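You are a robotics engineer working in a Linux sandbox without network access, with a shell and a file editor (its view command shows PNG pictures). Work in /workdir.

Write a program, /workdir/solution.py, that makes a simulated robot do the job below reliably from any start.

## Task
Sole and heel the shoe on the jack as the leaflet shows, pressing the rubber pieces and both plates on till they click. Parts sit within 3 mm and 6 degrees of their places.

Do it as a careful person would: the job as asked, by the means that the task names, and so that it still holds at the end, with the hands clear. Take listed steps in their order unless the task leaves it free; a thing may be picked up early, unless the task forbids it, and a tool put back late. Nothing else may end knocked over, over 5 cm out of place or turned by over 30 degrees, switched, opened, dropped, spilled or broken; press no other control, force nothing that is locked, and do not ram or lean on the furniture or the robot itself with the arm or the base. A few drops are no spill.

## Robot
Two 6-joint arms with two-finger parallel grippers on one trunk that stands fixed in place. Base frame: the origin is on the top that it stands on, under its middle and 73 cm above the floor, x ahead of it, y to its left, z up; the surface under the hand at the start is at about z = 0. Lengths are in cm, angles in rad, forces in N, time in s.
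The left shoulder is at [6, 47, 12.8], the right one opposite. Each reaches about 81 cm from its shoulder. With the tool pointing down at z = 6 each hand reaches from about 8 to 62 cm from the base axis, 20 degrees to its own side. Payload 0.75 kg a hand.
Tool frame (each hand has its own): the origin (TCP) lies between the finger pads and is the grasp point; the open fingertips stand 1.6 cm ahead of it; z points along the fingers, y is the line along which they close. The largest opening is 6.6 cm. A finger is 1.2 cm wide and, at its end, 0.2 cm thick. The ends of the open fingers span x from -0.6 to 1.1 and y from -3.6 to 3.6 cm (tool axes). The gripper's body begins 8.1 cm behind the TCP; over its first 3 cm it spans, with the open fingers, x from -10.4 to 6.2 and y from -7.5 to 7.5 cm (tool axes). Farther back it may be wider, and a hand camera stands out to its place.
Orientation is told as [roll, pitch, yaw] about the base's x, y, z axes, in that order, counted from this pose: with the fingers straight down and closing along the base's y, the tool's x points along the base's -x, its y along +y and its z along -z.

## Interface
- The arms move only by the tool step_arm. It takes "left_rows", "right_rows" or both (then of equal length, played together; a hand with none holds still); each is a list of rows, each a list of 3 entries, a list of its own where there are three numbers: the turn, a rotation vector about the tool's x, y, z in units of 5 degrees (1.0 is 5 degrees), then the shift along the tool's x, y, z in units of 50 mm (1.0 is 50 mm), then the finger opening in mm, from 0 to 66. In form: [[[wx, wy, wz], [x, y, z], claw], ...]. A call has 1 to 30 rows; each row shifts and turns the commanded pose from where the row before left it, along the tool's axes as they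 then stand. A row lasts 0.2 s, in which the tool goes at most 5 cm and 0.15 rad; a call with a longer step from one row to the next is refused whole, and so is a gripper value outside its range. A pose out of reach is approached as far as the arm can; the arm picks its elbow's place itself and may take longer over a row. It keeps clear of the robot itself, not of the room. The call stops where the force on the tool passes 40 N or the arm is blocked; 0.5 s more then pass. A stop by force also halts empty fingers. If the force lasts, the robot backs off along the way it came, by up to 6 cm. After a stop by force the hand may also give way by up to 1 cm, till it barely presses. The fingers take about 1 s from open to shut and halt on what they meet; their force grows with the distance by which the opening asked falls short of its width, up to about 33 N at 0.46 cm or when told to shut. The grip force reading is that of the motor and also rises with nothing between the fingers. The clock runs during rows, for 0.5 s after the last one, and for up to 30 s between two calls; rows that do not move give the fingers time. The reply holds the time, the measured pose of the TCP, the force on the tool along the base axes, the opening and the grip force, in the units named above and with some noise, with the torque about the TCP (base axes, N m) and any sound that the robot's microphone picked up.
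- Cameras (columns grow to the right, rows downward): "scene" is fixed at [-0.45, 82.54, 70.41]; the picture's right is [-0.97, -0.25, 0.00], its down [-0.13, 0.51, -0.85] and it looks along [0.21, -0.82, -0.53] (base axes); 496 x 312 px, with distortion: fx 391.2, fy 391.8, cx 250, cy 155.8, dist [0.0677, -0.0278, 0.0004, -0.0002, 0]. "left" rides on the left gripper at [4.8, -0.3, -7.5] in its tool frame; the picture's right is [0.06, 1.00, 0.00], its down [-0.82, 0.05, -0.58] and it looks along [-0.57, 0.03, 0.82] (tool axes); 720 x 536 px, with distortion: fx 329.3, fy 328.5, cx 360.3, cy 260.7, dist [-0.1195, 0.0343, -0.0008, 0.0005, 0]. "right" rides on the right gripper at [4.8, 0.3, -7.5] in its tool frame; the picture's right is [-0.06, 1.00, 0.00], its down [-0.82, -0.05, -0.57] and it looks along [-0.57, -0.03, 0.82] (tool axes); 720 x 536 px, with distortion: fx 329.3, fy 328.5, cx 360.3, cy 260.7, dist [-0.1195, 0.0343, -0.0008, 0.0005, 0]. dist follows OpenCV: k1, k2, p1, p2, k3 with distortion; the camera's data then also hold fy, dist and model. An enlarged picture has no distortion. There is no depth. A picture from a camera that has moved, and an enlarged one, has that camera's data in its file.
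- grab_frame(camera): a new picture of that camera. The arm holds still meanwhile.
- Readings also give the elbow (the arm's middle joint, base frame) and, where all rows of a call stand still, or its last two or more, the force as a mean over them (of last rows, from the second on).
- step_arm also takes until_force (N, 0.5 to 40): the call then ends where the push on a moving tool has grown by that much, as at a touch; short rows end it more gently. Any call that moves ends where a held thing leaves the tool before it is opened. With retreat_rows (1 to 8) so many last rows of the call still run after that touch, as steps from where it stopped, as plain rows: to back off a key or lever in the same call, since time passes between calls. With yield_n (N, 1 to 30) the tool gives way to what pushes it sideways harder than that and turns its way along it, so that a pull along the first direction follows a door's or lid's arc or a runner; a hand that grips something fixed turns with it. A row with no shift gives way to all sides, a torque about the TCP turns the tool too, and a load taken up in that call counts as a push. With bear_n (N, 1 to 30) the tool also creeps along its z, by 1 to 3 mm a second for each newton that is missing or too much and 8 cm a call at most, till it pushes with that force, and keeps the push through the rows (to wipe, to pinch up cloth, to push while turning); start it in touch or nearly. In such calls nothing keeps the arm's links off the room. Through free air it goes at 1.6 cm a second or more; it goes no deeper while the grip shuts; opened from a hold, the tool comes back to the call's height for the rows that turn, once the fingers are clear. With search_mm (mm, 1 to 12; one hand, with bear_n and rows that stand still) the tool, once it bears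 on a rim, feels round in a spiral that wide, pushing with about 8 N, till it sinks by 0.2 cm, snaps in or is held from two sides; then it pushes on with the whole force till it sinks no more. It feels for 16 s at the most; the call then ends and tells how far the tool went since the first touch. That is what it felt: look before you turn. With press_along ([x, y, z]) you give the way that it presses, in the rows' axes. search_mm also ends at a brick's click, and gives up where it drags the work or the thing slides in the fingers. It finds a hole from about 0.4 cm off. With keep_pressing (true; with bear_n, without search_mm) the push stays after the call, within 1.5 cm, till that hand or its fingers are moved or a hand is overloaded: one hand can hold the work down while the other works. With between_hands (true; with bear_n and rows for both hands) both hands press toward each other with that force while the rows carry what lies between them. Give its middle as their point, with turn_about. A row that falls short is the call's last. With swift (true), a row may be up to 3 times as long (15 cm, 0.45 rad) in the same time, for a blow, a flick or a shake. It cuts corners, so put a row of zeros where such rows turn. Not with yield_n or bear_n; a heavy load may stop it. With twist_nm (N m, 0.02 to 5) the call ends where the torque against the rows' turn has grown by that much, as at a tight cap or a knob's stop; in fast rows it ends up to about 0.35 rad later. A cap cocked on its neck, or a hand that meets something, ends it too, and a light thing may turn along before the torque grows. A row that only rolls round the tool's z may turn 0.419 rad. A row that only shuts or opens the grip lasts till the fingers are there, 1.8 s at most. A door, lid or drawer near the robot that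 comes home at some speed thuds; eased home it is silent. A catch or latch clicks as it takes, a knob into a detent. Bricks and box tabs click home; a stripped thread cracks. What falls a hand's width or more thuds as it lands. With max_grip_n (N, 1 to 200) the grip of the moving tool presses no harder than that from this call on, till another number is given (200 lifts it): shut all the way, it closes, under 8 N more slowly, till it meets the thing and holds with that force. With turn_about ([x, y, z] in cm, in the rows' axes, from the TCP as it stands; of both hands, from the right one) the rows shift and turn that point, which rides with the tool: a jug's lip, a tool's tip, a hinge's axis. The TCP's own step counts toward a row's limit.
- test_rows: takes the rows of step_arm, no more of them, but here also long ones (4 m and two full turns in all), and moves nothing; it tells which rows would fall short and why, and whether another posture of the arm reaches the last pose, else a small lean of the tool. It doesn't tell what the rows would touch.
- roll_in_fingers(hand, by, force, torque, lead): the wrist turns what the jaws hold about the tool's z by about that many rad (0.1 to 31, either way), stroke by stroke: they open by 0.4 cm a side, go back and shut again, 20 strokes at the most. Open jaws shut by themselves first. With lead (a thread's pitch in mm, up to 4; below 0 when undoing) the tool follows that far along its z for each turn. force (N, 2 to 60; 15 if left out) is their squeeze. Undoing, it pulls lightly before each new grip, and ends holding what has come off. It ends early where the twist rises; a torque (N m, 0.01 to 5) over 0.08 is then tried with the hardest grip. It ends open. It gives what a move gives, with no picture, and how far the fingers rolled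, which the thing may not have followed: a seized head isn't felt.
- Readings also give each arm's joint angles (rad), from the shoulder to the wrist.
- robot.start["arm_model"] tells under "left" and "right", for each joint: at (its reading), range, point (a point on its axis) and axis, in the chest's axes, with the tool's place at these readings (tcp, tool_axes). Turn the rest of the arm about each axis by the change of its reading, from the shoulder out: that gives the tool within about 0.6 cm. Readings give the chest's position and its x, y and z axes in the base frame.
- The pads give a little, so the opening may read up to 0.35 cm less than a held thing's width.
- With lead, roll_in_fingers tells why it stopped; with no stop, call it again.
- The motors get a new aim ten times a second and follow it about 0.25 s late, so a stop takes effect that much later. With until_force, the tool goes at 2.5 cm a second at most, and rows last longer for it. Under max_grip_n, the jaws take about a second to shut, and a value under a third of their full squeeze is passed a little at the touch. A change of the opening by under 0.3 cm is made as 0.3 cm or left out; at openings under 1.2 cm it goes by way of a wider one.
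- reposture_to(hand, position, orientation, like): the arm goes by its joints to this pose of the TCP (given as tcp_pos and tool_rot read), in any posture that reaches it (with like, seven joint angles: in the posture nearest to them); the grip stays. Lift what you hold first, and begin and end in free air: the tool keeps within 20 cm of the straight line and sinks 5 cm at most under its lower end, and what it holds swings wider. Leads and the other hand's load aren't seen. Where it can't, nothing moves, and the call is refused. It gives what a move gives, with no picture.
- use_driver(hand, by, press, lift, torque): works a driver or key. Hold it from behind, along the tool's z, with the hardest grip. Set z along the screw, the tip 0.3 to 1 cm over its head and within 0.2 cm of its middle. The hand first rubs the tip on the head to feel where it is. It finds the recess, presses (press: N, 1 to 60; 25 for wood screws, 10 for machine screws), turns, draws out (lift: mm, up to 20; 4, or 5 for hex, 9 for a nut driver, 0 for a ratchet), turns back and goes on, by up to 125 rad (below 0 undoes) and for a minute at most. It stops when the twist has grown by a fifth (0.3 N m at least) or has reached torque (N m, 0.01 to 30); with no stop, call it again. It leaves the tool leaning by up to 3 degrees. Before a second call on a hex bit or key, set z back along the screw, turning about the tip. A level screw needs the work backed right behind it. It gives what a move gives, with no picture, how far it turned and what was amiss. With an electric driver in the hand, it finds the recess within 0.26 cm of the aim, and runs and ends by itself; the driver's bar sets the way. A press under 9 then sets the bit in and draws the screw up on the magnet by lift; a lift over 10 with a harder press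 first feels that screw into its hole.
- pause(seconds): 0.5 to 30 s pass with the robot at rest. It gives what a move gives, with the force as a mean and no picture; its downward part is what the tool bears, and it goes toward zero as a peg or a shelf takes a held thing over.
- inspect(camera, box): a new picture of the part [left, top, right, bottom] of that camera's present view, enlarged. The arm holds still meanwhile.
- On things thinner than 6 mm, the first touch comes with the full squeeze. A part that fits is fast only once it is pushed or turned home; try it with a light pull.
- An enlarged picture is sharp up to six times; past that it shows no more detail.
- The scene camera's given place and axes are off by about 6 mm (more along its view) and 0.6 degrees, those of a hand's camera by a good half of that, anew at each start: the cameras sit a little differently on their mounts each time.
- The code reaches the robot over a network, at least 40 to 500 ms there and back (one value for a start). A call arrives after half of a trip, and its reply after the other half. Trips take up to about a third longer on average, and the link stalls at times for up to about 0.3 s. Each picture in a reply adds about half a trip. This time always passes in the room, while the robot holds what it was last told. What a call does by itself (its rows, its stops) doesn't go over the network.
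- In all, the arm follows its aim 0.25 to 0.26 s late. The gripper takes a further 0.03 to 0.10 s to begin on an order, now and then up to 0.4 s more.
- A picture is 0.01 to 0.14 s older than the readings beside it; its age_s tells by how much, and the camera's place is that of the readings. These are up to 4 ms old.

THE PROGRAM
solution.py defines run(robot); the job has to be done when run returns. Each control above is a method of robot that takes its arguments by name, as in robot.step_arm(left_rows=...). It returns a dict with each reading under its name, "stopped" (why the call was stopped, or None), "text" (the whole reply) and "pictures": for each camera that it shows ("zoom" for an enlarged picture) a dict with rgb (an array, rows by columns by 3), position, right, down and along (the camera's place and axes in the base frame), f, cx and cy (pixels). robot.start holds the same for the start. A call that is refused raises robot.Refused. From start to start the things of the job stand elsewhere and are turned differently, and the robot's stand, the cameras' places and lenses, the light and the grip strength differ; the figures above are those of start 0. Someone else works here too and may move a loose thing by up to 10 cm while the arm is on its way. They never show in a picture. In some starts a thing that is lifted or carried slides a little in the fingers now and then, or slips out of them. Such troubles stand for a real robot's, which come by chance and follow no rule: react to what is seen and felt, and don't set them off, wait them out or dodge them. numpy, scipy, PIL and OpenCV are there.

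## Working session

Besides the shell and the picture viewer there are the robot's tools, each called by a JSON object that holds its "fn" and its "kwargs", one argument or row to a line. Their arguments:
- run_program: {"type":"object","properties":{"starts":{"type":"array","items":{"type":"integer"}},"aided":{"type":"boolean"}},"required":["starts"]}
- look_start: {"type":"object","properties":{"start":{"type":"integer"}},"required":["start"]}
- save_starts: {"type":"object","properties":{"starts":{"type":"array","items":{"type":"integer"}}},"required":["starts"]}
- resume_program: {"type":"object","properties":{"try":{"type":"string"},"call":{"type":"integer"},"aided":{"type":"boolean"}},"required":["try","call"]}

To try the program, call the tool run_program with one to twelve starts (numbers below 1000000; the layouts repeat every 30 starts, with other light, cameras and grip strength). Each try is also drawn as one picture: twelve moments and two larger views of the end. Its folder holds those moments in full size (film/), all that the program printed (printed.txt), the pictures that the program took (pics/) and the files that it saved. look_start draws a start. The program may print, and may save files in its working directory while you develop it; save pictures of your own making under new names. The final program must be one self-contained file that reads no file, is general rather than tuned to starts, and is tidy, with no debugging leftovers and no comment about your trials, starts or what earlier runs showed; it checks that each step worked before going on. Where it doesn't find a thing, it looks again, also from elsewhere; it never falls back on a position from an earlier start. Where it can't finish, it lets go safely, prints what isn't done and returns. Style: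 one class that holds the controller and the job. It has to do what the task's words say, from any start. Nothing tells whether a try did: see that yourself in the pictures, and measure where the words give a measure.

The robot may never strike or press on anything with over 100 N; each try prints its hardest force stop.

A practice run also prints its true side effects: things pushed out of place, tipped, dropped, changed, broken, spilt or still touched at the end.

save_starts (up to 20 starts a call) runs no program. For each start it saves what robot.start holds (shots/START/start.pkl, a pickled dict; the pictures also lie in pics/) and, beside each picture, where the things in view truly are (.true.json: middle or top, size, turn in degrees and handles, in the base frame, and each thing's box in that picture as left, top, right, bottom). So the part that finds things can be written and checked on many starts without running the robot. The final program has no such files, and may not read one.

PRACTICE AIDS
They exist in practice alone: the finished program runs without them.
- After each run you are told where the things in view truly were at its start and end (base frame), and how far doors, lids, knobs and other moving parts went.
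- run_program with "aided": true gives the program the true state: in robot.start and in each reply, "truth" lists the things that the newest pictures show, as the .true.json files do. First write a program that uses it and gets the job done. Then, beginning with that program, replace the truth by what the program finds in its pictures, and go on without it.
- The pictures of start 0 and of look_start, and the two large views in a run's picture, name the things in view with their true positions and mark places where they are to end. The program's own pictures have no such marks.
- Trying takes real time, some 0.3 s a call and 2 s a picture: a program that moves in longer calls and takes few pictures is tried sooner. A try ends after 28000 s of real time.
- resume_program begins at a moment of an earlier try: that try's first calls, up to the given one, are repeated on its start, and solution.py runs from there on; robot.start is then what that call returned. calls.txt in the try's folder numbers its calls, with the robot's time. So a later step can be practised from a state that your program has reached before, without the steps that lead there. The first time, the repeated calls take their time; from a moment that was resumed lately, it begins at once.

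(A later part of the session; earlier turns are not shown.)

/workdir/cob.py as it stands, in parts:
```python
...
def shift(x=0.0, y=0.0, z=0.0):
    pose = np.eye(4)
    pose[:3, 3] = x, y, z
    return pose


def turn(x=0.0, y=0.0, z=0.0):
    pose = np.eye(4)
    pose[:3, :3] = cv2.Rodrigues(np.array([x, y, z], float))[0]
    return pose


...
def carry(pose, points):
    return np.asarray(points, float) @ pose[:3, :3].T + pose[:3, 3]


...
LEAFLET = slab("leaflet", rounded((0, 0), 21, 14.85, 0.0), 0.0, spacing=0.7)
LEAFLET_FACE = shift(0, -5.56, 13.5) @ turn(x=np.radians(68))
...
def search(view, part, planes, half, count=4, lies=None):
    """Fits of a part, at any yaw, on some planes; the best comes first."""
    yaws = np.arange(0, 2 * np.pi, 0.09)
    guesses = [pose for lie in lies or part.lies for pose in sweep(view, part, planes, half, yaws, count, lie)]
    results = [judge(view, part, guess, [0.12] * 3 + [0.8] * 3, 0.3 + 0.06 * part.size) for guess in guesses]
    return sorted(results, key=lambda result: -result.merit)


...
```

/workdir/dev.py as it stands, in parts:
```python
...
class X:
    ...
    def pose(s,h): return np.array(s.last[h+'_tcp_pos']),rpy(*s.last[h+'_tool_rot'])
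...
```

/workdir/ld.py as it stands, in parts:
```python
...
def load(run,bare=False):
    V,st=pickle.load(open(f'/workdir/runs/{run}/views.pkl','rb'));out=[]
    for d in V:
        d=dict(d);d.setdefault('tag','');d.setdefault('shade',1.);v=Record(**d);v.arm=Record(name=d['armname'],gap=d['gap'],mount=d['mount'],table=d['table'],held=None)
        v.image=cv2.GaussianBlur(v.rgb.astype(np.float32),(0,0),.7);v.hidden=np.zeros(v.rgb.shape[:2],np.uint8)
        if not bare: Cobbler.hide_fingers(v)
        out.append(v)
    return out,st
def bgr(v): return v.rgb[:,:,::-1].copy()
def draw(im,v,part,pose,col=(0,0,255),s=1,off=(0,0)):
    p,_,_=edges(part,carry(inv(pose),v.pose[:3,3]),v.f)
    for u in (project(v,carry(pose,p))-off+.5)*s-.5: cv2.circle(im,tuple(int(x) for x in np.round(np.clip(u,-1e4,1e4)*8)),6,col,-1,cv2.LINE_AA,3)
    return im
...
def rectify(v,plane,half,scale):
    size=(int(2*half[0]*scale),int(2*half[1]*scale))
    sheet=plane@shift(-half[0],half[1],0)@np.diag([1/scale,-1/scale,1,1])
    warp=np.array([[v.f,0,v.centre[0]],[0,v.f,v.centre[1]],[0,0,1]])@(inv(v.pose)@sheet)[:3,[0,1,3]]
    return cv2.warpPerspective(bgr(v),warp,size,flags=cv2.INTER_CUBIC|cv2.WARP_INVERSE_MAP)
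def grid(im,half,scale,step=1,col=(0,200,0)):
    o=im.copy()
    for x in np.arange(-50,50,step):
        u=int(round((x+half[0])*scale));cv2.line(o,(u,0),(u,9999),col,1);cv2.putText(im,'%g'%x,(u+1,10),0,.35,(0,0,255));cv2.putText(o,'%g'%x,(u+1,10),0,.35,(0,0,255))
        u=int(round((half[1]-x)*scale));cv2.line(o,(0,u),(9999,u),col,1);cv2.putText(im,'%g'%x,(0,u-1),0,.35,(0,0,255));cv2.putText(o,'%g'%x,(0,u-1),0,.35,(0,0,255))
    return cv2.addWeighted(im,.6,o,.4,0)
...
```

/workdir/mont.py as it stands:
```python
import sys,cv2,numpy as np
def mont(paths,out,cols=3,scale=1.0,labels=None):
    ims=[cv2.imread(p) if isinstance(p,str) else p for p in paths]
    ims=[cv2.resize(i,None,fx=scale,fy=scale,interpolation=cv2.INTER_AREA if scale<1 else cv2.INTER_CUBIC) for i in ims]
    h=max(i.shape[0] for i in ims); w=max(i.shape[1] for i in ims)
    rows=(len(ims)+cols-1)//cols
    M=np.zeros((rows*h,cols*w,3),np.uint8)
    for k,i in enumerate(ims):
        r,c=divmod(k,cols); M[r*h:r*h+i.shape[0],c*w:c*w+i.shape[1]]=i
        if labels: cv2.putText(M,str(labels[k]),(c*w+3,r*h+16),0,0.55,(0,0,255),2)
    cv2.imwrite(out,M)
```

{"fn": "run_program", "kwargs": {
  "starts": [151,152,158,159,161,163,171,172,175,177,178,179]
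}}

```text
start 151: the program ran to its end; ended at 923 s after 609 calls; force stops 0; side effects: none; picture: runs/047_start151/film.png
truly, at the start (base frame, cm): steel shank middle [40.0, 41.2, 0.9], turned 179.0 degrees; cork filler middle [37.0, 32.5, 2.0], turned -90.0 degrees; leather outsole middle [17.1, 27.8, 0.8], turned -76.0 degrees; brown heel lift middle [24.0, -17.1, 2.1], turned -107.0 degrees; tan heel lift middle [32.9, -19.8, 2.1], turned -107.0 degrees; brown heel lift middle [30.2, -28.6, 2.1], turned -107.0 degrees; tan heel lift middle [21.3, -25.9, 2.1], turned -107.0 degrees; rubber heel piece middle [18.6, -34.7, 2.1], turned -107.0 degrees; brass heel plate middle [28.3, -34.9, 1.8], turned -107.0 degrees; steel toe plate middle [26.7, -40.4, 2.0], turned -107.0 degrees; rubber grip pad middle [37.0, 23.3, 1.8], turned -90.0 degrees; lasted shoe middle [27.5, 4.0, 10.3], turned -90.0 degrees; sole parts board middle [31.0, 34.0, 1.8], turned -90.0 degrees; heel parts board middle [25.7, -27.4, 0.9], turned -107.0 degrees; leaflet middle [54.0, -11.6, 13.3], turned -79.0 degrees
truly, at the end (base frame, cm): steel shank middle [27.9, 5.8, 13.9], turned -90.0 degrees; cork filler middle [27.4, -2.0, 14.8], turned -90.0 degrees; leather outsole middle [27.5, 4.0, 14.4], turned -90.0 degrees; brown heel lift middle [27.5, 12.8, 14.0], turned -90.0 degrees; tan heel lift middle [27.5, 12.9, 14.5], turned -90.0 degrees; brown heel lift middle [27.5, 12.9, 15.0], turned -90.0 degrees; tan heel lift middle [27.5, 12.9, 15.5], turned -90.0 degrees; rubber heel piece middle [27.5, 12.9, 16.1], turned -90.0 degrees; brass heel plate middle [27.5, 14.9, 16.3], turned -90.0 degrees; steel toe plate middle [27.2, -7.0, 15.7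], turned -90.0 degrees; rubber grip pad middle [27.4, -1.7, 15.5], turned -90.0 degrees; sole parts board middle [31.0, 34.0, 1.8], turned -90.0 degrees; heel parts board middle [25.6, -27.4, 0.9], turned -107.0 degrees
finished

start 152: the program ran to its end; ended at 836 s after 509 calls; force stops 0; side effects: none; picture: runs/047_start152/film.png
truly, at the start (base frame, cm): steel shank middle [45.5, 7.8, 0.3], turned 143.0 degrees; cork filler middle [47.6, 22.8, 2.0], turned -102.0 degrees; leather outsole middle [30.1, 32.3, 1.2], turned -11.0 degrees; brown heel lift middle [23.4, -30.4, 2.1], turned -84.0 degrees; tan heel lift middle [32.7, -29.4, 2.1], turned -84.0 degrees; brown heel lift middle [33.7, -38.6, 2.1], turned -84.0 degrees; tan heel lift middle [24.3, -39.6, 2.1], turned -84.0 degrees; rubber heel piece middle [25.3, -48.7, 2.1], turned -84.0 degrees; brass heel plate middle [34.4, -45.1, 1.8], turned -84.0 degrees; steel toe plate middle [35.1, -50.8, 2.0], turned -84.0 degrees; rubber grip pad middle [45.7, 13.8, 1.8], turned -102.0 degrees; lasted shoe middle [27.5, -6.0, 10.3], turned -90.0 degrees; heel parts board middle [29.0, -39.3, 0.9], turned -84.0 degrees; leaflet middle [56.0, -33.8, 13.3], turned -100.0 degrees; sole parts board middle [42.0, 25.5, 1.8], turned -102.0 degrees
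truly, at the end (base frame, cm): steel shank middle [27.9, -4.1, 13.9], turned -91.0 degrees; cork filler middle [27.2, -11.8, 14.8], turned -91.0 degrees; leather outsole middle [27.4, -5.9, 14.4], turned -91.0 degrees; brown heel lift middle [27.5, 3.0, 14.0], turned -91.0 degrees; tan heel lift middle [27.5, 3.0, 14.5], turned -92.0 degrees; steel toe plate middle [26.9, -17.0, 15.7], turned -91.0 degrees; rubber grip pad middle [27.3, -11.6, 15.5], turned -91.0 degrees; heel parts board middle [29.0, -39.3, 0.9], turned -84.0 degrees; leaflet middle [56.0, -33.8, 13.3], turned -100.0 degrees; sole parts board middle [42.0, 25.5, 1.8], turned -102.0 degrees
finished

start 158: the program ran to its end; ended at 928 s after 613 calls; force stops 0; side effects: none; picture: runs/047_start158/film.png
truly, at the start (base frame, cm): steel shank middle [41.7, 6.0, 0.3], turned -146.0 degrees; cork filler middle [25.5, 23.5, 2.0], turned -98.0 degrees; leather outsole middle [30.5, 40.1, 0.9], turned -63.0 degrees; brown heel lift middle [27.2, -30.5, 2.1], turned -103.0 degrees; tan heel lift middle [36.4, -32.7, 2.1], turned -103.0 degrees; brown heel lift middle [34.2, -41.7, 2.1], turned -103.0 degrees; tan heel lift middle [25.1, -39.5, 2.1], turned -103.0 degrees; rubber heel piece middle [23.0, -48.4, 2.1], turned -103.0 degrees; brass heel plate middle [32.7, -48.1, 1.8], turned -103.0 degrees; steel toe plate middle [31.5, -53.7, 2.0], turned -103.0 degrees; rubber grip pad middle [24.2, 14.4, 1.8], turned -98.0 degrees; lasted shoe middle [27.5, -6.0, 10.3], turned -90.0 degrees; heel parts board middle [29.6, -40.8, 0.9], turned -103.0 degrees; sole parts board middle [19.8, 25.8, 1.8], turned -98.0 degrees; leaflet middle [61.9, -26.9, 13.3], turned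 -91.0 degrees
truly, at the end (base frame, cm): steel shank middle [27.9, -4.1, 13.9], turned -91.0 degrees; cork filler middle [27.4, -11.8, 14.8], turned -91.0 degrees; leather outsole middle [27.4, -6.0, 14.4], turned -91.0 degrees; brown heel lift middle [27.5, 2.9, 14.0], turned -91.0 degrees; tan heel lift middle [27.5, 2.9, 15.5], turned -91.0 degrees; brown heel lift middle [27.5, 2.9, 15.0], turned -91.0 degrees; tan heel lift middle [27.5, 2.9, 14.5], turned -91.0 degrees; rubber heel piece middle [27.5, 2.9, 16.1], turned -90.0 degrees; brass heel plate middle [27.6, 5.0, 16.3], turned -90.0 degrees; steel toe plate middle [27.0, -17.0, 15.7], turned -91.0 degrees; rubber grip pad middle [27.3, -11.6, 15.5], turned -91.0 degrees; heel parts board middle [29.6, -40.8, 0.9], turned -103.0 degrees; sole parts board middle [19.8, 25.8, 1.8], turned -98.0 degrees
Setback: the leather outsole does not sit.
Setback: the steel toe plate is not where it was.
finished

start 159: the program ran to its end; ended at 1012 s after 571 calls; force stops 0; side effects: none; picture: runs/047_start159/film.png
truly, at the start (base frame, cm): steel shank middle [43.6, 24.0, 0.3], turned 62.0 degrees; cork filler middle [37.0, 32.5, 2.0], turned -90.0 degrees; leather outsole middle [21.3, 22.0, 0.9], turned -3.0 degrees; brown heel lift middle [17.8, -17.1, 2.1], turned -85.0 degrees; tan heel lift middle [27.2, -16.3, 2.1], turned -85.0 degrees; brown heel lift middle [28.0, -25.5, 2.1], turned -85.0 degrees; tan heel lift middle [18.6, -26.3, 2.1], turned -85.0 degrees; rubber heel piece middle [19.4, -35.5, 2.1], turned -85.0 degrees; brass heel plate middle [28.6, -32.0, 1.8], turned -85.0 degrees; steel toe plate middle [29.1, -37.8, 2.0], turned -85.0 degrees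; rubber grip pad middle [37.0, 23.3, 1.8], turned -90.0 degrees; lasted shoe middle [27.5, 4.0, 10.3], turned -90.0 degrees; heel parts board middle [23.3, -26.1, 0.9], turned -85.0 degrees; sole parts board middle [31.0, 34.0, 1.8], turned -90.0 degrees; leaflet middle [61.0, -20.6, 13.3], turned -89.0 degrees
truly, at the end (base frame, cm): steel shank middle [27.9, 5.9, 13.9], turned 90.0 degrees; cork filler middle [27.4, -1.9, 14.8], turned -91.0 degrees; leather outsole middle [27.5, 4.0, 14.4], turned -90.0 degrees; tan heel lift middle [27.6, 12.9, 14.5], turned -90.0 degrees; brown heel lift middle [27.6, 12.9, 15.0], turned -90.0 degrees; rubber heel piece middle [27.5, 12.9, 16.1], turned -91.0 degrees; brass heel plate middle [27.6, 15.0, 16.3], turned -91.0 degrees; steel toe plate middle [27.1, -7.0, 15.7], turned -91.0 degrees; rubber grip pad middle [27.4, -1.6, 15.5], turned -90.0 degrees; sole parts board middle [31.0, 34.0, 1.8], turned -90.0 degrees; heel parts board middle [23.3, -26.1, 0.9], turned -85.0 degrees
finished

start 161: the program ran to its end; ended at 1060 s after 609 calls; force stops 1, the hardest at 40 N; side effects: none; picture: runs/047_start161/film.png
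truly, at the start (base frame, cm): steel shank middle [41.2, 20.1, 0.6], turned -143.0 degrees; cork filler middle [36.5, 21.8, 2.0], turned -108.0 degrees; leather outsole middle [21.7, 29.5, 1.2], turned 163.0 degrees; brown heel lift middle [19.2, -33.2, 2.1], turned -71.0 degrees; tan heel lift middle [28.1, -30.2, 2.1], turned -71.0 degrees; brown heel lift middle [31.0, -38.9, 2.1], turned -71.0 degrees; tan heel lift middle [22.1, -41.9, 2.1], turned -71.0 degrees; rubber heel piece middle [25.0, -50.6, 2.1], turned -71.0 degrees; brass heel plate middle [33.1, -45.1, 1.8], turned -71.0 degrees; steel toe plate middle [35.0, -50.5, 2.0], turned -71.0 degrees; rubber grip pad middle [33.7, 13.1, 1.8], turned -108.0 degrees; lasted shoe middle [27.5, -6.0, 10.3], turned -90.0 degrees; leaflet middle [53.5, -31.8, 13.3], turned -87.0 degrees; heel parts board middle [26.6, -40.6, 0.9], turned -71.0 degrees; sole parts board middle [31.2, 25.1, 1.8], turned -108.0 degrees
truly, at the end (base frame, cm): steel shank middle [27.9, -4.1, 13.9], turned -90.0 degrees; cork filler middle [27.4, -11.8, 14.8], turned -91.0 degrees; leather outsole middle [27.5, -6.0, 14.4], turned -91.0 degrees; brown heel lift middle [27.5, 2.9, 14.0], turned -91.0 degrees; tan heel lift middle [27.5, 2.9, 15.5], turned -91.0 degrees; brown heel lift middle [27.5, 3.0, 15.0], turned -91.0 degrees; tan heel lift middle [27.6, 2.9, 14.5], turned -91.0 degrees; rubber heel piece middle [27.5, 3.0, 16.1], turned -90.0 degrees; brass heel plate middle [33.1, -45.1, 1.8], turned -71.0 degrees; steel toe plate middle [35.0, -50.5, 2.0], turned -71.0 degrees; rubber grip pad middle [27.4, -11.6, 15.5], turned -91.0 degrees; heel parts board middle [26.6, -40.6, 0.9], turned -71.0 degrees; leaflet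 middle [53.5, -31.8, 13.3], turned -87.0 degrees; sole parts board middle [31.2, 25.0, 1.8], turned -108.0 degrees
Setback: the brass heel plate is not where it was.
Setback: there is no hold on the brass heel plate.
Setback: the brass heel plate was not found.
Setback: the brass heel plate is not where it was.
Setback: the brass heel plate is not where it was.
Setback: the brass heel plate is not where it was.
Setback: the steel toe plate is not where it was.
Setback: there is no hold on the steel toe plate.
Setback: there is no hold on the steel toe plate.
Setback: there is no hold on the steel toe plate.
Setback: there is no hold on the steel toe plate.
Setback: there is no hold on the steel toe plate.
('failed', [8, 10])

start 163: the program ran to its end; ended at 1149 s after 671 calls; force stops 0; side effects: none; picture: runs/047_start163/film.png
truly, at the start (base frame, cm): steel shank middle [34.3, 19.3, 0.3], turned -174.0 degrees; cork filler middle [32.9, 39.6, 2.0], turned -101.0 degrees; leather outsole middle [41.0, 43.4, 0.6], turned -98.0 degrees; brown heel lift middle [10.2, -16.4, 2.1], turned -75.0 degrees; tan heel lift middle [19.3, -13.9, 2.1], turned -75.0 degrees; brown heel lift middle [21.7, -22.8, 2.1], turned -75.0 degrees; tan heel lift middle [12.7, -25.3, 2.1], turned -75.0 degrees; rubber heel piece middle [15.1, -34.1, 2.1], turned -75.0 degrees; brass heel plate middle [23.5, -29.1, 1.8], turned -75.0 degrees; steel toe plate middle [25.1, -34.6, 2.0], turned -75.0 degrees; rubber grip pad middle [31.1, 30.6, 1.8], turned -101.0 degrees; lasted shoe middle [22.5, 9.0, 10.3], turned -90.0 degrees; leaflet middle [48.3, -21.5, 13.3], turned -106.0 degrees; heel parts board middle [17.2, -24.2, 0.9], turned -75.0 degrees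; sole parts board middle [27.3, 42.2, 1.8], turned -101.0 degrees
truly, at the end (base frame, cm): steel shank middle [22.8, 10.8, 13.9], turned -90.0 degrees; cork filler middle [22.4, 3.1, 14.8], turned -90.0 degrees; leather outsole middle [22.4, 9.0, 14.4], turned -90.0 degrees; brown heel lift middle [22.5, 17.9, 15.0], turned -90.0 degrees; tan heel lift middle [22.5, 17.9, 14.5], turned -90.0 degrees; brown heel lift middle [22.5, 17.9, 14.0], turned -90.0 degrees; tan heel lift middle [22.5, 17.9, 15.5], turned -90.0 degrees; rubber heel piece middle [22.5, 17.9, 16.1], turned -90.0 degrees; brass heel plate middle [22.5, 19.9, 16.3], turned -90.0 degrees; steel toe plate middle [22.0, -2.0, 15.7], turned -90.0 degrees; rubber grip pad middle [22.3, 3.4, 15.5], turned -90.0 degrees; sole parts board middle [27.2, 42.2, 1.8], turned -101.0 degrees; leaflet middle [48.3, -21.5, 13.3], turned -106.0 degrees; heel parts board middle [17.2, -24.2, 0.9], turned -75.0 degrees; lasted shoe middle [22.4, 9.0, 10.3], turned -90.0 degrees
Setback: the tan heel lift is not where it was.
Setback: the tan heel lift has slipped out.
Setback: the rubber grip pad has slipped out.
finished

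start 171: the program ran to its end; ended at 976 s after 569 calls; force stops 0; side effects: none; picture: runs/047_start171/film.png
truly, at the start (base frame, cm): steel shank middle [44.0, 16.9, 0.3], turned -121.0 degrees; cork filler middle [31.1, 21.5, 2.0], turned -95.0 degrees; leather outsole middle [24.0, 34.3, 1.8], turned 174.0 degrees; brown heel lift middle [25.0, -29.9, 2.1], turned -84.0 degrees; tan heel lift middle [34.4, -28.9, 2.1], turned -84.0 degrees; brown heel lift middle [35.4, -38.1, 2.1], turned -84.0 degrees; tan heel lift middle [26.0, -39.1, 2.1], turned -84.0 degrees; rubber heel piece middle [27.0, -48.2, 2.1], turned -84.0 degrees; brass heel plate middle [36.1, -44.6, 1.8], turned -84.0 degrees; steel toe plate middle [36.8, -50.3, 2.0], turned -84.0 degrees; rubber grip pad middle [30.2, 12.3, 1.8], turned -95.0 degrees; lasted shoe middle [27.5, -6.0, 10.3], turned -90.0 degrees; heel parts board middle [30.7, -38.8, 0.9], turned -84.0 degrees; leaflet middle [53.7, -37.5, 13.3], turned -87.0 degrees; sole parts board middle [25.2, 23.5, 1.8], turned -95.0 degrees
truly, at the end (base frame, cm): steel shank middle [27.9, -4.1, 13.9], turned -91.0 degrees; cork filler middle [27.3, -11.9, 14.8], turned -91.0 degrees; leather outsole middle [27.4, -6.0, 14.4], turned -91.0 degrees; rubber heel piece middle [27.5, 2.9, 16.1], turned -90.0 degrees; brass heel plate middle [27.5, 5.0, 16.3], turned -90.0 degrees; steel toe plate middle [27.0, -17.0, 15.7], turned -90.0 degrees; rubber grip pad middle [27.3, -11.6, 15.5], turned -90.0 degrees; heel parts board middle [30.7, -38.8, 0.9], turned -84.0 degrees; leaflet middle [53.7, -37.5, 13.3], turned -87.0 degrees; sole parts board middle [25.2, 23.5, 1.8], turned -95.0 degrees
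Setback: the rubber grip pad has slipped out.
finished

start 172: the program ran to its end; ended at 837 s after 559 calls; force stops 0; side effects: none; picture: runs/047_start172/film.png
truly, at the start (base frame, cm): steel shank middle [46.1, 24.0, 0.3], turned -157.0 degrees; cork filler middle [31.6, 28.8, 2.0], turned -66.0 degrees; leather outsole middle [14.4, 17.1, 1.0], turned -95.0 degrees; brown heel lift middle [25.4, -28.1, 2.1], turned -93.0 degrees; tan heel lift middle [34.7, -28.6, 2.1], turned -93.0 degrees; brown heel lift middle [34.3, -37.8, 2.1], turned -93.0 degrees; tan heel lift middle [24.9, -37.3, 2.1], turned -93.0 degrees; rubber heel piece middle [24.5, -46.5, 2.1], turned -93.0 degrees; brass heel plate middle [34.0, -44.3, 1.8], turned -93.0 degrees; steel toe plate middle [33.8, -50.1, 2.0], turned -93.0 degrees; rubber grip pad middle [35.3, 20.3, 1.8], turned -66.0 degrees; lasted shoe middle [27.5, -6.0, 10.3], turned -90.0 degrees; heel parts board middle [29.6, -37.7, 0.9], turned -93.0 degrees; sole parts board middle [25.5, 27.7, 1.8], turned -66.0 degrees; leaflet middle [60.4, -22.1, 13.3], turned -86.0 degrees
truly, at the end (base frame, cm): cork filler middle [27.2, -11.8, 14.8], turned -91.0 degrees; leather outsole middle [27.4, -6.0, 14.4], turned -91.0 degrees; brown heel lift middle [27.5, 3.0, 14.0], turned -91.0 degrees; tan heel lift middle [27.6, 3.0, 15.5], turned -91.0 degrees; brown heel lift middle [27.5, 3.0, 15.0], turned -92.0 degrees; tan heel lift middle [27.6, 3.0, 14.5], turned -91.0 degrees; rubber heel piece middle [27.5, 2.9, 16.1], turned -91.0 degrees; brass heel plate middle [27.5, 5.0, 16.3], turned -91.0 degrees; steel toe plate middle [27.0, -17.0, 15.7], turned -91.0 degrees; rubber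 grip pad middle [27.3, -11.6, 15.5], turned -91.0 degrees; heel parts board middle [29.6, -37.7, 0.9], turned -93.0 degrees; sole parts board middle [25.5, 27.7, 1.8], turned -66.0 degrees
Setback: the leather outsole has slipped out.
finished

start 175: the program ran to its end; ended at 959 s after 586 calls; force stops 0; side effects: none; picture: runs/047_start175/film.png
truly, at the start (base frame, cm): steel shank middle [30.8, 57.5, 0.3], turned 150.0 degrees; cork filler middle [34.3, 36.5, 2.0], turned -93.0 degrees; leather outsole middle [41.8, 22.1, 0.6], turned 47.0 degrees; brown heel lift middle [13.0, -10.4, 2.1], turned -103.0 degrees; tan heel lift middle [22.2, -12.5, 2.1], turned -103.0 degrees; brown heel lift middle [20.1, -21.5, 2.1], turned -103.0 degrees; tan heel lift middle [10.9, -19.3, 2.1], turned -103.0 degrees; rubber heel piece middle [8.8, -28.3, 2.1], turned -103.0 degrees; brass heel plate middle [18.6, -27.9, 1.8], turned -103.0 degrees; steel toe plate middle [17.3, -33.5, 2.0], turned -103.0 degrees; rubber grip pad middle [33.9, 27.3, 1.8], turned -93.0 degrees; lasted shoe middle [22.5, 9.0, 10.3], turned -90.0 degrees; sole parts board middle [28.4, 38.2, 1.8], turned -93.0 degrees; heel parts board middle [15.4, -20.6, 0.9], turned -103.0 degrees
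truly, at the end (base frame, cm): steel shank middle [22.9, 10.9, 13.9], turned -90.0 degrees; cork filler middle [22.3, 3.2, 14.8], turned -90.0 degrees; leather outsole middle [22.5, 9.0, 14.4], turned -90.0 degrees; brown heel lift middle [22.5, 17.9, 15.0], turned -90.0 degrees; tan heel lift middle [22.5, 17.9, 14.5], turned -90.0 degrees; brown heel lift middle [22.5, 17.9, 14.0], turned -90.0 degrees; tan heel lift middle [22.5, 17.9, 15.5], turned -89.0 degrees; rubber heel piece middle [22.5, 17.9, 16.1], turned -90.0 degrees; brass heel plate middle [22.5, 20.0, 16.3], turned -90.0 degrees; steel toe plate middle [22.1, -2.0, 15.7], turned -90.0 degrees; rubber grip pad middle [22.4, 3.4, 15.5], turned -91.0 degrees; sole parts board middle [28.4, 38.2, 1.8], turned -93.0 degrees; lasted shoe middle [22.5, 9.0, 10.3], turned -90.0 degrees
Setback: the tan heel lift is not where it was.
finished

start 177: the program ran to its end; ended at 992 s after 571 calls; force stops 0; side effects: none; picture: runs/047_start177/film.png
truly, at the start (base frame, cm): steel shank middle [39.1, 49.9, 0.6], turned -113.0 degrees; cork filler middle [37.7, 31.5, 2.0], turned -105.0 degrees; leather outsole middle [23.4, 32.1, 2.8], turned -13.0 degrees; brown heel lift middle [18.2, -16.0, 2.1], turned -97.0 degrees; tan heel lift middle [27.5, -17.1, 2.1], turned -97.0 degrees; brown heel lift middle [26.4, -26.3, 2.1], turned -97.0 degrees; tan heel lift middle [17.0, -25.1, 2.1], turned -97.0 degrees; rubber heel piece middle [15.9, -34.2, 2.1], turned -97.0 degrees; brass heel plate middle [25.6, -32.8, 1.8], turned -97.0 degrees; steel toe plate middle [25.0, -38.5, 2.0], turned -97.0 degrees; rubber grip pad middle [35.3, 22.6, 1.8], turned -105.0 degrees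; lasted shoe middle [27.5, 4.0, 10.3], turned -90.0 degrees; leaflet middle [50.9, -13.6, 13.3], turned -83.0 degrees; sole parts board middle [32.3, 34.5, 1.8], turned -105.0 degrees; heel parts board middle [21.7, -25.9, 0.9], turned -97.0 degrees
truly, at the end (base frame, cm): steel shank middle [27.9, 5.8, 13.9], turned -90.0 degrees; cork filler middle [27.3, -1.9, 14.8], turned -91.0 degrees; leather outsole middle [27.5, 4.0, 14.4], turned -91.0 degrees; rubber heel piece middle [27.5, 12.9, 16.1], turned -90.0 degrees; brass heel plate middle [27.5, 14.9, 16.3], turned -90.0 degrees; steel toe plate middle [27.0, -7.0, 15.7], turned -90.0 degrees; rubber grip pad middle [27.4, -1.7, 15.5], turned -91.0 degrees; sole parts board middle [32.3, 34.5, 1.8], turned -105.0 degrees; heel parts board middle [21.6, -25.9, 0.9], turned -97.0 degrees
finished

start 178: the program ran to its end; ended at 1085 s after 663 calls; force stops 0; side effects: none; picture: runs/047_start178/film.png
truly, at the start (base frame, cm): steel shank middle [50.1, 29.8, 0.3], turned 126.0 degrees; cork filler middle [43.5, 33.3, 2.0], turned -106.0 degrees; leather outsole middle [44.0, 48.6, 1.3], turned -9.0 degrees; brown heel lift middle [15.3, -17.9, 2.1], turned -79.0 degrees; tan heel lift middle [24.5, -16.0, 2.1], turned -79.0 degrees; brown heel lift middle [26.3, -25.0, 2.1], turned -79.0 degrees; tan heel lift middle [17.1, -26.9, 2.1], turned -79.0 degrees; rubber heel piece middle [18.9, -35.9, 2.1], turned -79.0 degrees; brass heel plate middle [27.6, -31.5, 1.8], turned -79.0 degrees; steel toe plate middle [28.9, -37.1, 2.0], turned -79.0 degrees; rubber grip pad middle [42.1, 24.1, 1.8], turned -99.0 degrees; lasted shoe middle [27.5, 4.0, 10.3], turned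 -90.0 degrees; heel parts board middle [21.8, -26.1, 0.9], turned -79.0 degrees; leaflet middle [58.3, -11.0, 13.3], turned -84.0 degrees; sole parts board middle [37.9, 35.6, 1.8], turned -99.0 degrees
truly, at the end (base frame, cm): steel shank middle [27.9, 5.9, 13.9], turned -91.0 degrees; leather outsole middle [27.4, 4.0, 14.4], turned -91.0 degrees; brown heel lift middle [27.5, 12.9, 15.0], turned -90.0 degrees; tan heel lift middle [27.5, 12.9, 14.5], turned -90.0 degrees; brown heel lift middle [27.6, 12.9, 14.0], turned -91.0 degrees; tan heel lift middle [27.5, 12.9, 15.5], turned -90.0 degrees; rubber heel piece middle [27.5, 12.9, 16.1], turned -91.0 degrees; brass heel plate middle [27.6, 14.9, 16.3], turned -91.0 degrees; steel toe plate middle [27.0, -7.0, 15.7], turned -91.0 degrees; rubber grip pad middle [27.3, -1.6, 15.5], turned -91.0 degrees; sole parts board middle [37.9, 35.6, 1.8], turned -99.0 degrees; heel parts board middle [21.7, -26.1, 0.9], turned -79.0 degrees
finished

start 179: the program ran to its end; ended at 975 s after 619 calls; force stops 0; side effects: none; picture: runs/047_start179/film.png
truly, at the start (base frame, cm): steel shank middle [39.9, 44.0, 0.3], turned 77.0 degrees; cork filler middle [34.3, 33.8, 2.0], turned -95.0 degrees; leather outsole middle [27.7, 42.1, 2.6], turned -94.0 degrees; brown heel lift middle [24.8, -15.9, 2.1], turned -105.0 degrees; tan heel lift middle [33.9, -18.3, 2.1], turned -105.0 degrees; brown heel lift middle [31.5, -27.2, 2.1], turned -105.0 degrees; tan heel lift middle [22.4, -24.7, 2.1], turned -105.0 degrees; rubber heel piece middle [20.0, -33.6, 2.1], turned -105.0 degrees; brass heel plate middle [29.7, -33.6, 1.8], turned -105.0 degrees; steel toe plate middle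 [28.3, -39.1, 2.0], turned -105.0 degrees; rubber grip pad middle [33.5, 24.6, 1.8], turned -95.0 degrees; lasted shoe middle [27.5, 4.0, 10.3], turned -90.0 degrees; sole parts board middle [28.4, 35.8, 1.8], turned -95.0 degrees; heel parts board middle [26.9, -26.2, 0.9], turned -105.0 degrees; leaflet middle [58.7, -24.2, 13.3], turned -84.0 degrees
truly, at the end (base frame, cm): steel shank middle [27.8, 5.9, 13.9], turned -91.0 degrees; cork filler middle [27.3, -1.9, 14.8], turned -91.0 degrees; leather outsole middle [27.4, 4.0, 14.4], turned -91.0 degrees; brown heel lift middle [27.5, 12.9, 14.0], turned -91.0 degrees; tan heel lift middle [27.5, 12.9, 15.5], turned -91.0 degrees; brown heel lift middle [27.5, 13.0, 15.0], turned -91.0 degrees; tan heel lift middle [27.6, 12.9, 14.5], turned -90.0 degrees; rubber heel piece middle [27.6, 12.9, 16.1], turned -91.0 degrees; brass heel plate middle [27.6, 15.0, 16.3], turned -90.0 degrees; steel toe plate middle [27.0, -7.0, 15.7], turned -90.0 degrees; rubber grip pad middle [27.3, -1.6, 15.5], turned -91.0 degrees; sole parts board middle [28.4, 35.8, 1.8], turned -95.0 degrees; heel parts board middle [26.8, -26.2, 0.9], turned -105.0 degrees
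finished
```

```bash
cd /workdir; for d in runs/047_*; do echo -n "$(basename $d) snaps $(grep -c 'heard: snap' $d/log.txt) other: $(grep heard $d/log.txt | grep -v 'heard: snap' | wc -l); "; done; echo; grep -E "assign|boards|posts|leaflet" runs/047_start161/log.txt | head -16 | cut -c1-130; grep -vE "route|settle|take command" runs/047_start161/log.txt | sed -n '/CHECKPOINT .* brass/,/CHECKPOINT .* grip pad/p' | cut -c1-150 | grep -v "^ *File\|^    " | head -60;  grep "force on the tool" runs/047_start161/log.txt | cut -c1-100
```

```text
047_start151 snaps 4 other: 0; 047_start152 snaps 4 other: 0; 047_start158 snaps 4 other: 0; 047_start159 snaps 4 other: 0; 047_start161 snaps 2 other: 0; 047_start163 snaps 4 other: 2; 047_start171 snaps 4 other: 0; 047_start172 snaps 4 other: 0; 047_start175 snaps 4 other: 0; 047_start177 snaps 4 other: 0; 047_start178 snaps 4 other: 0; 047_start179 snaps 4 other: 0; 
[28 t=61 r=146] leaflet 0.5856879741548539 0.5666666666666668 [ 47.781 -33.499  -0.384] [   0.177   -1.372 -106.855]
[42 t=85 r=297] assign rubber grip pad 0.97 [33.391 13.192  1.658] 2
[42 t=85 r=297] assign leather outsole 0.63 [21.343 29.715  1.886] 12
[42 t=85 r=297] assign cork filler 0.91 [36.04  21.978  1.464] 1
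[42 t=85 r=297] assign brown heel lift 0.90 [ 19.104 -33.08    1.706] 1
[42 t=85 r=297] assign tan heel lift 0.90 [ 22.008 -41.786   1.545] 1
[42 t=85 r=297] assign tan heel lift 0.87 [ 27.954 -29.854   1.24 ] 3
[42 t=85 r=297] assign brown heel lift 0.86 [ 30.917 -38.747   1.593] 2
[42 t=85 r=297] assign rubber heel piece 0.83 [ 24.994 -50.494   1.538] 1
[42 t=85 r=297] assign steel shank 0.65 [40.92  20.351 -0.347] 6
[42 t=85 r=297] assign steel toe plate 0.42 [ 31.485 -33.808   0.716] 4
[42 t=85 r=314] boards [array([30.931, 25.21 ]), array([ 26.528, -40.428])]
[42 t=85 r=318] posts [np.float64(0.6354352607930887), np.float64(0.16345062934323273), np.float64(0.17560176674591155), np.float6
[378 t=624 r=1106] assign brass heel plate 0.55 [ 27.058 -28.2     2.387] 20
[418 t=717 r=1222] assign brass heel plate 0.82 [ 32.978 -45.051   1.607] 1
[458 t=788 r=1324] assign brass heel plate 0.49 [35.886 20.301  0.659] 3
[375 t=614 r=1096] CHECKPOINT 375 brass heel plate
[378 t=624 r=1106] assign brass heel plate 0.55 [ 27.058 -28.2     2.387] 20
[378 t=624 r=1106] plan brass heel plate right cost 1.23 tilt 34 [0.    0.386 0.382] w 2.63 
[382 t=635 r=1116] examine 82 brass heel plate merit 0.16 sup 0.35 seen 0.61 [ 26.631 -28.301   2.898] slant 41.0
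[384 t=637 r=1121] examine 83 brass heel plate merit 0.15 sup 0.29 seen 0.95 [ 27.485 -28.334   2.124] slant 12.9
[386 t=642 r=1127] examine 84 brass heel plate merit 0.14 sup 0.26 seen 1.00 [ 27.147 -28.746   1.472] slant 19.4
[386 t=642 r=1127] HALT the brass heel plate is not where it was
[418 t=717 r=1222] assign brass heel plate 0.82 [ 32.978 -45.051   1.607] 1
[420 t=720 r=1227] examine 98 brass heel plate merit 0.79 sup 0.90 seen 1.00 [ 32.977 -45.039   1.335] slant 4.2
[420 t=720 r=1239] HALT there is no hold on the brass heel plate
[455 t=784 r=1322] HALT the brass heel plate was not found
[458 t=788 r=1324] assign brass heel plate 0.49 [35.886 20.301  0.659] 3
[460 t=791 r=1329] examine 114 brass heel plate merit 0.14 sup 0.28 seen 1.00 [36.426 20.479 -0.119] slant 5.9
[460 t=791 r=1329] HALT the brass heel plate is not where it was
[465 t=801 r=1338] assign brass heel plate 0.49 [ 20.805 -39.523   2.185] 14
[465 t=801 r=1339] plan brass heel plate right cost 1.54 tilt 0 [ 0.  -0.   0.1] w 2.63 ('via', array([ 13. , -12. ,   0.4]), False)
[467 t=805 r=1343] examine 116 brass heel plate merit 0.17 sup 0.33 seen 1.00 [ 20.966 -39.403   2.545] slant 5.6
[469 t=807 r=1346] examine 117 brass heel plate merit 0.16 sup 0.32 seen 1.00 [ 21.214 -39.615   2.045] slant 4.0
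[471 t=809 r=1350] examine 118 brass heel plate merit 0.18 sup 0.34 seen 1.00 [ 20.968 -39.705   2.235] slant 7.6
[471 t=809 r=1350] HALT the brass heel plate is not where it was
[475 t=813 r=1356] assign brass heel plate 0.49 [36.869 23.011  0.661] 4
[478 t=819 r=1363] examine 120 brass heel plate merit 0.18 sup 0.34 seen 1.00 [37.082 22.518 -0.039] slant 2.5
[478 t=819 r=1363] HALT the brass heel plate is not where it was
[507 t=874 r=1424] HALT the brass heel plate was not found
Traceback (most recent call last):
<run_path>.Halt: the brass heel plate was not found

During handling of the above exception, another exception occurred:

Traceback (most recent call last):
RuntimeError: dev: too many halts

[507 t=874 r=1425] CHECKPOINT 507 fail
WAITING
[509 t=876 r=1426] CHECKPOINT 509 rubber grip pad
   [266 t=464.1] step_arm ['stopped in row 4 (right hand): the force on the tool passed its limit at
```

```bash
cd /workdir; grep -vE "take command" runs/047_start161/log.txt | awk -F'[][ ]+' '$2>=260 && $2<=268' | cut -c1-150 | tail -9; for d in runs/04[1457]_*; do echo "$(basename $d) $(grep -m1 '] leaflet' $d/log.txt | awk '{$1=$2=$3=$4="";print}' | sed -E 's/([0-9]\.[0-9]{2})[0-9]+/\1/g')"; done; cat > t7.py <<'E'
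from ld import *
from mont import mont
import sys
V,st=load('047_start161');ims=[]
for v in V[8:12]:
    im=bgr(v)
    draw(im,v,LEAFLET,shift(47.78,-33.5,-.38)@turn(z=np.radians(-106.9))@LEAFLET_FACE,(0,0,255))
    draw(im,v,LEAFLET,shift(53.5,-31.8,0)@turn(z=np.radians(-87))@shift(0,5.56,0)@LEAFLET_FACE,(0,255,0))
    ims.append(im)
mont(ims,'v/a.png',2,.8,['8','9','10','11'])
E
python t7.py
```

```text
[260 t=456 r=859]       route 2 0.00
[262 t=458 r=862] examine 60 brown heel lift merit 0.84 sup 0.91 seen 1.00 [ 13.022 -23.805  -0.086] slant 0.2
[262 t=458 r=862]       settle [-0.003 -0.001  0.002 -0.03  -0.034 -0.613] [ 1.  1.  1.  1. -1.  1.]
[263 t=460 r=864]       settle [-0.003  0.003 -0.007 -0.008  0.01  -0.335] [ 1.  1.  1.  1. -1. -1.]
[264 t=461 r=865]       settle [-0.003  0.001  0.007  0.007  0.059 -0.098] [ 1.  1.  1.  1. -1.  1.]
[265 t=463 r=866]       lower [-0.004  0.002  0.001 -0.01   0.003 -0.049] [1.  0.2 6.2]
   [266 t=464.1] step_arm ['stopped in row 4 (right hand): the force on the tool passed its limit at 40 N (the readings are from after the stop); the 
[267 t=465 r=868]       settle [ 0.001  0.001 -0.02   0.072  2.082  0.01 ] [ 1.  1. -1. -1. -1.  1.]
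[268 t=466 r=869]       settle [-0.057  0.009 -0.004 -0.186  0.423 -0.138] [ 1.  1. -1.  1. -1. -1.]
041_start104     0.73 0.80 [ 57.45 -30.33 0.02] [ -1.56 -0.69 -82.01]
041_start110     0.62 0.78 [ 61.40 -16.46 0.41] [ -0.38 0.32 -84.20]
041_start93     0.58 0.71 [ 55.25 -12.90 0.38 ] [ -1.48 -0.41 -96.37 ]
041_start94     0.53 0.72 [ 49.93 -16.92 0.67] [ -0.07 0.59 -99.58]
044_start124 
044_start130     0.57 0.68 [ 53.74 -21.23 -0.15] [ -1.00 -0.05 -93.21]
044_start137     0.57 0.74 [ 53.20 -25.51 0.81] [ -1.51 0.40 -97.19]
044_start139     0.62 0.70 [ 56.13 -32.82 0.31] [ -1.56 -0.52 -106.58]
045_start126     0.64 0.69 [ 56.73 -16.46 0.58] [ -0.08 0.72 -100.87]
045_start127     0.57 0.75 [ 52.75 -30.59 -0.16] [ -0.89 -0.19 -90.40]
045_start135     0.57 0.83 [ 53.66 -12.05 0.27] [ -0.81 0.25 -77.29]
045_start143     0.59 0.73 [ 50.68 -29.04 -0.57] [ -0.38 -0.24 -90.08]
045_start144     0.61 0.69 [ 60.7 -22.93 0.31] [ -0.64 0.29 -96.99]
045_start146     0.60 0.67 [ 54.17 -20.17 0.47] [ -1.18 -0.88 -95.99]
047_start151     0.54 0.71 [59.45 -9.14 -0.17] [ 0.59 1.17 -72.48]
047_start152     0.63 0.71 [ 57.99 -33.47 -0.20] [ -0.29 0.10 -99.41]
047_start158     0.61 0.71 [ 62.36 -27.98 0.57] [ -1.55 -1.22 -97.23]
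047_start159     0.73 0.69 [ 62.72 -20.50 -0.01] [ -0.18 0.00 -89.14]
047_start161     0.58 0.56 [ 47.78 -33.49 -0.38] [ 0.17 -1.37 -106.85]
047_start163     0.56 0.69 [ 51.52 -22.33 0.24] [ 0.61 0.88 -105.00]
047_start171     0.66 0.55 [ 54.84 -38.31 0.51] [ -0.32 0.08 -86.56]
047_start172     0.73 0.72 [ 62.66 -21.41 0.45] [ -0.19 0.47 -85.65 ]
047_start175     0.72 0.70 [ 56.97 -14.56 0.38] [ -0.57 0.21 -88.00]
047_start177     0.61 0.71 [ 52.74 -13.81 -0.03] [ -0.93 -0.38 -83.69]
047_start178     0.66 0.71 [ 60.33 -10.46 0.03] [ -0.49 -0.13 -83.61]
047_start179     0.82 0.70 [ 60.35 -23.58 0.30] [ -0.14 0.03 -83.34]
```

View /workdir/v/a.png

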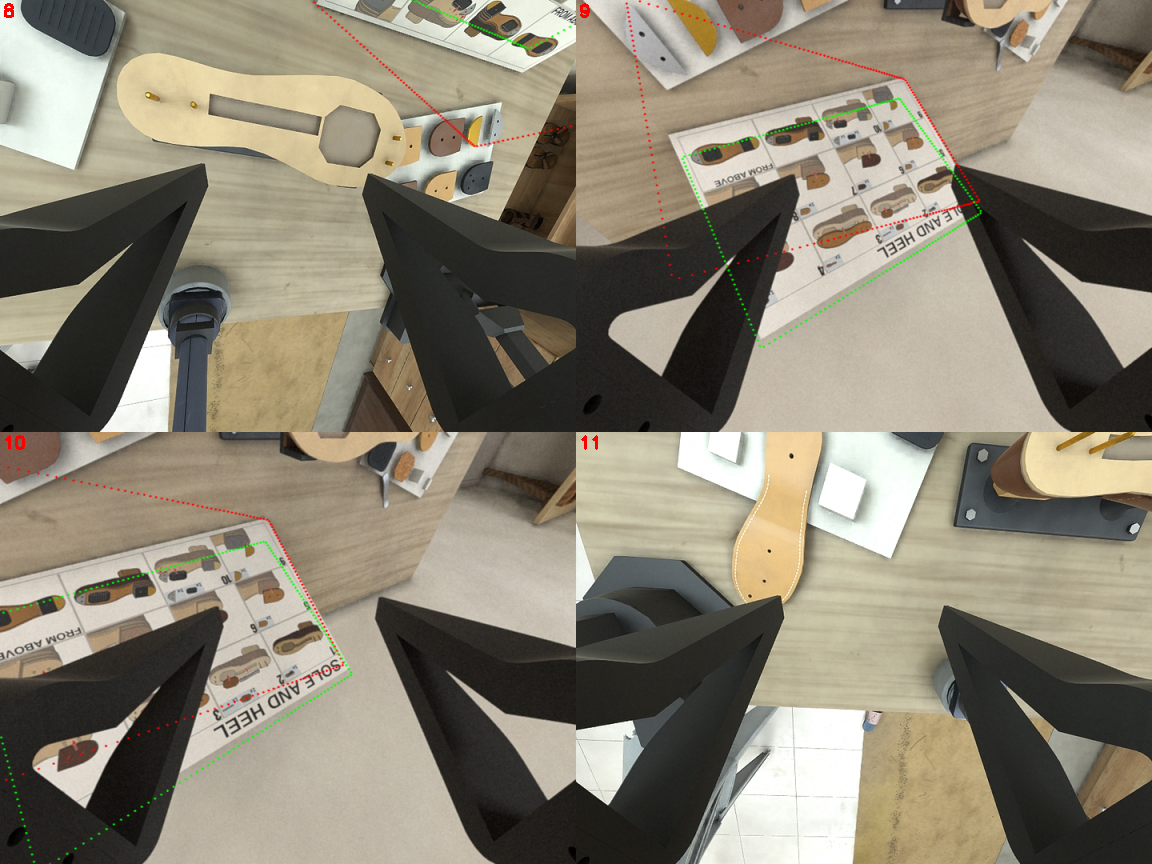

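```bash
cd /workdir; cat > t8.py <<'E'
from ld import *
from mont import mont
import re,pickle
runs=[r.split('/')[-1] for r in sorted(glob.glob('runs/04[1457]_*'))]
out={}
for r in runs:
    V,st=load(r);L=open(f'runs/{r}/log.txt').read()
    vs=[v for v in V[:20] if v.shade==0.2 and v.armname=='right' and v.pose[0,2]>0.25 and v.pose[2,3]>22 and 20<v.pose[0,3]<40 and v.table is None and carry(v.pose,[0,0,45])[0]>47]
    m=re.search(r'\] leaflet \S+ \S+ \[(.*?)\] \[(.*?)\]',L)
    old=None if not m else shift(*map(float,m[1].split()))@turn(*np.radians(list(map(float,m[2].split()))))@LEAFLET_FACE
    out[r]=(vs,old);print(r[4:],[v.n if hasattr(v,'n') else 0 for v in vs],end='; ')
pickle.dump(out,open('leaf.pkl','wb'))
ims=[]
for r in ('047_start179','047_start172'):
    vs,old=out[r];ims.append(grid(rectify(vs[0],old,(23,17),20),(23,17),20,2))
mont(ims,'v/a.png',2,1,['a','b'])
E
python t8.py
```

```text
start104 [9, 10]; start110 [9]; start93 [9, 10]; start94 [9, 10]; start124 [9, 10]; start130 [9, 10]; start137 [9]; start139 [9]; start126 [9, 10]; start127 [9]; start135 [9]; start143 [9]; start144 [9]; start146 [9, 10]; start151 [10, 11]; start152 [2, 9]; start158 [2, 9]; start159 [9]; start161 [9, 10]; start163 [9, 10]; start171 [9, 10]; start172 [9]; start175 [9, 10]; start177 [9, 10]; start178 [9, 10]; start179 [9]; 
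```

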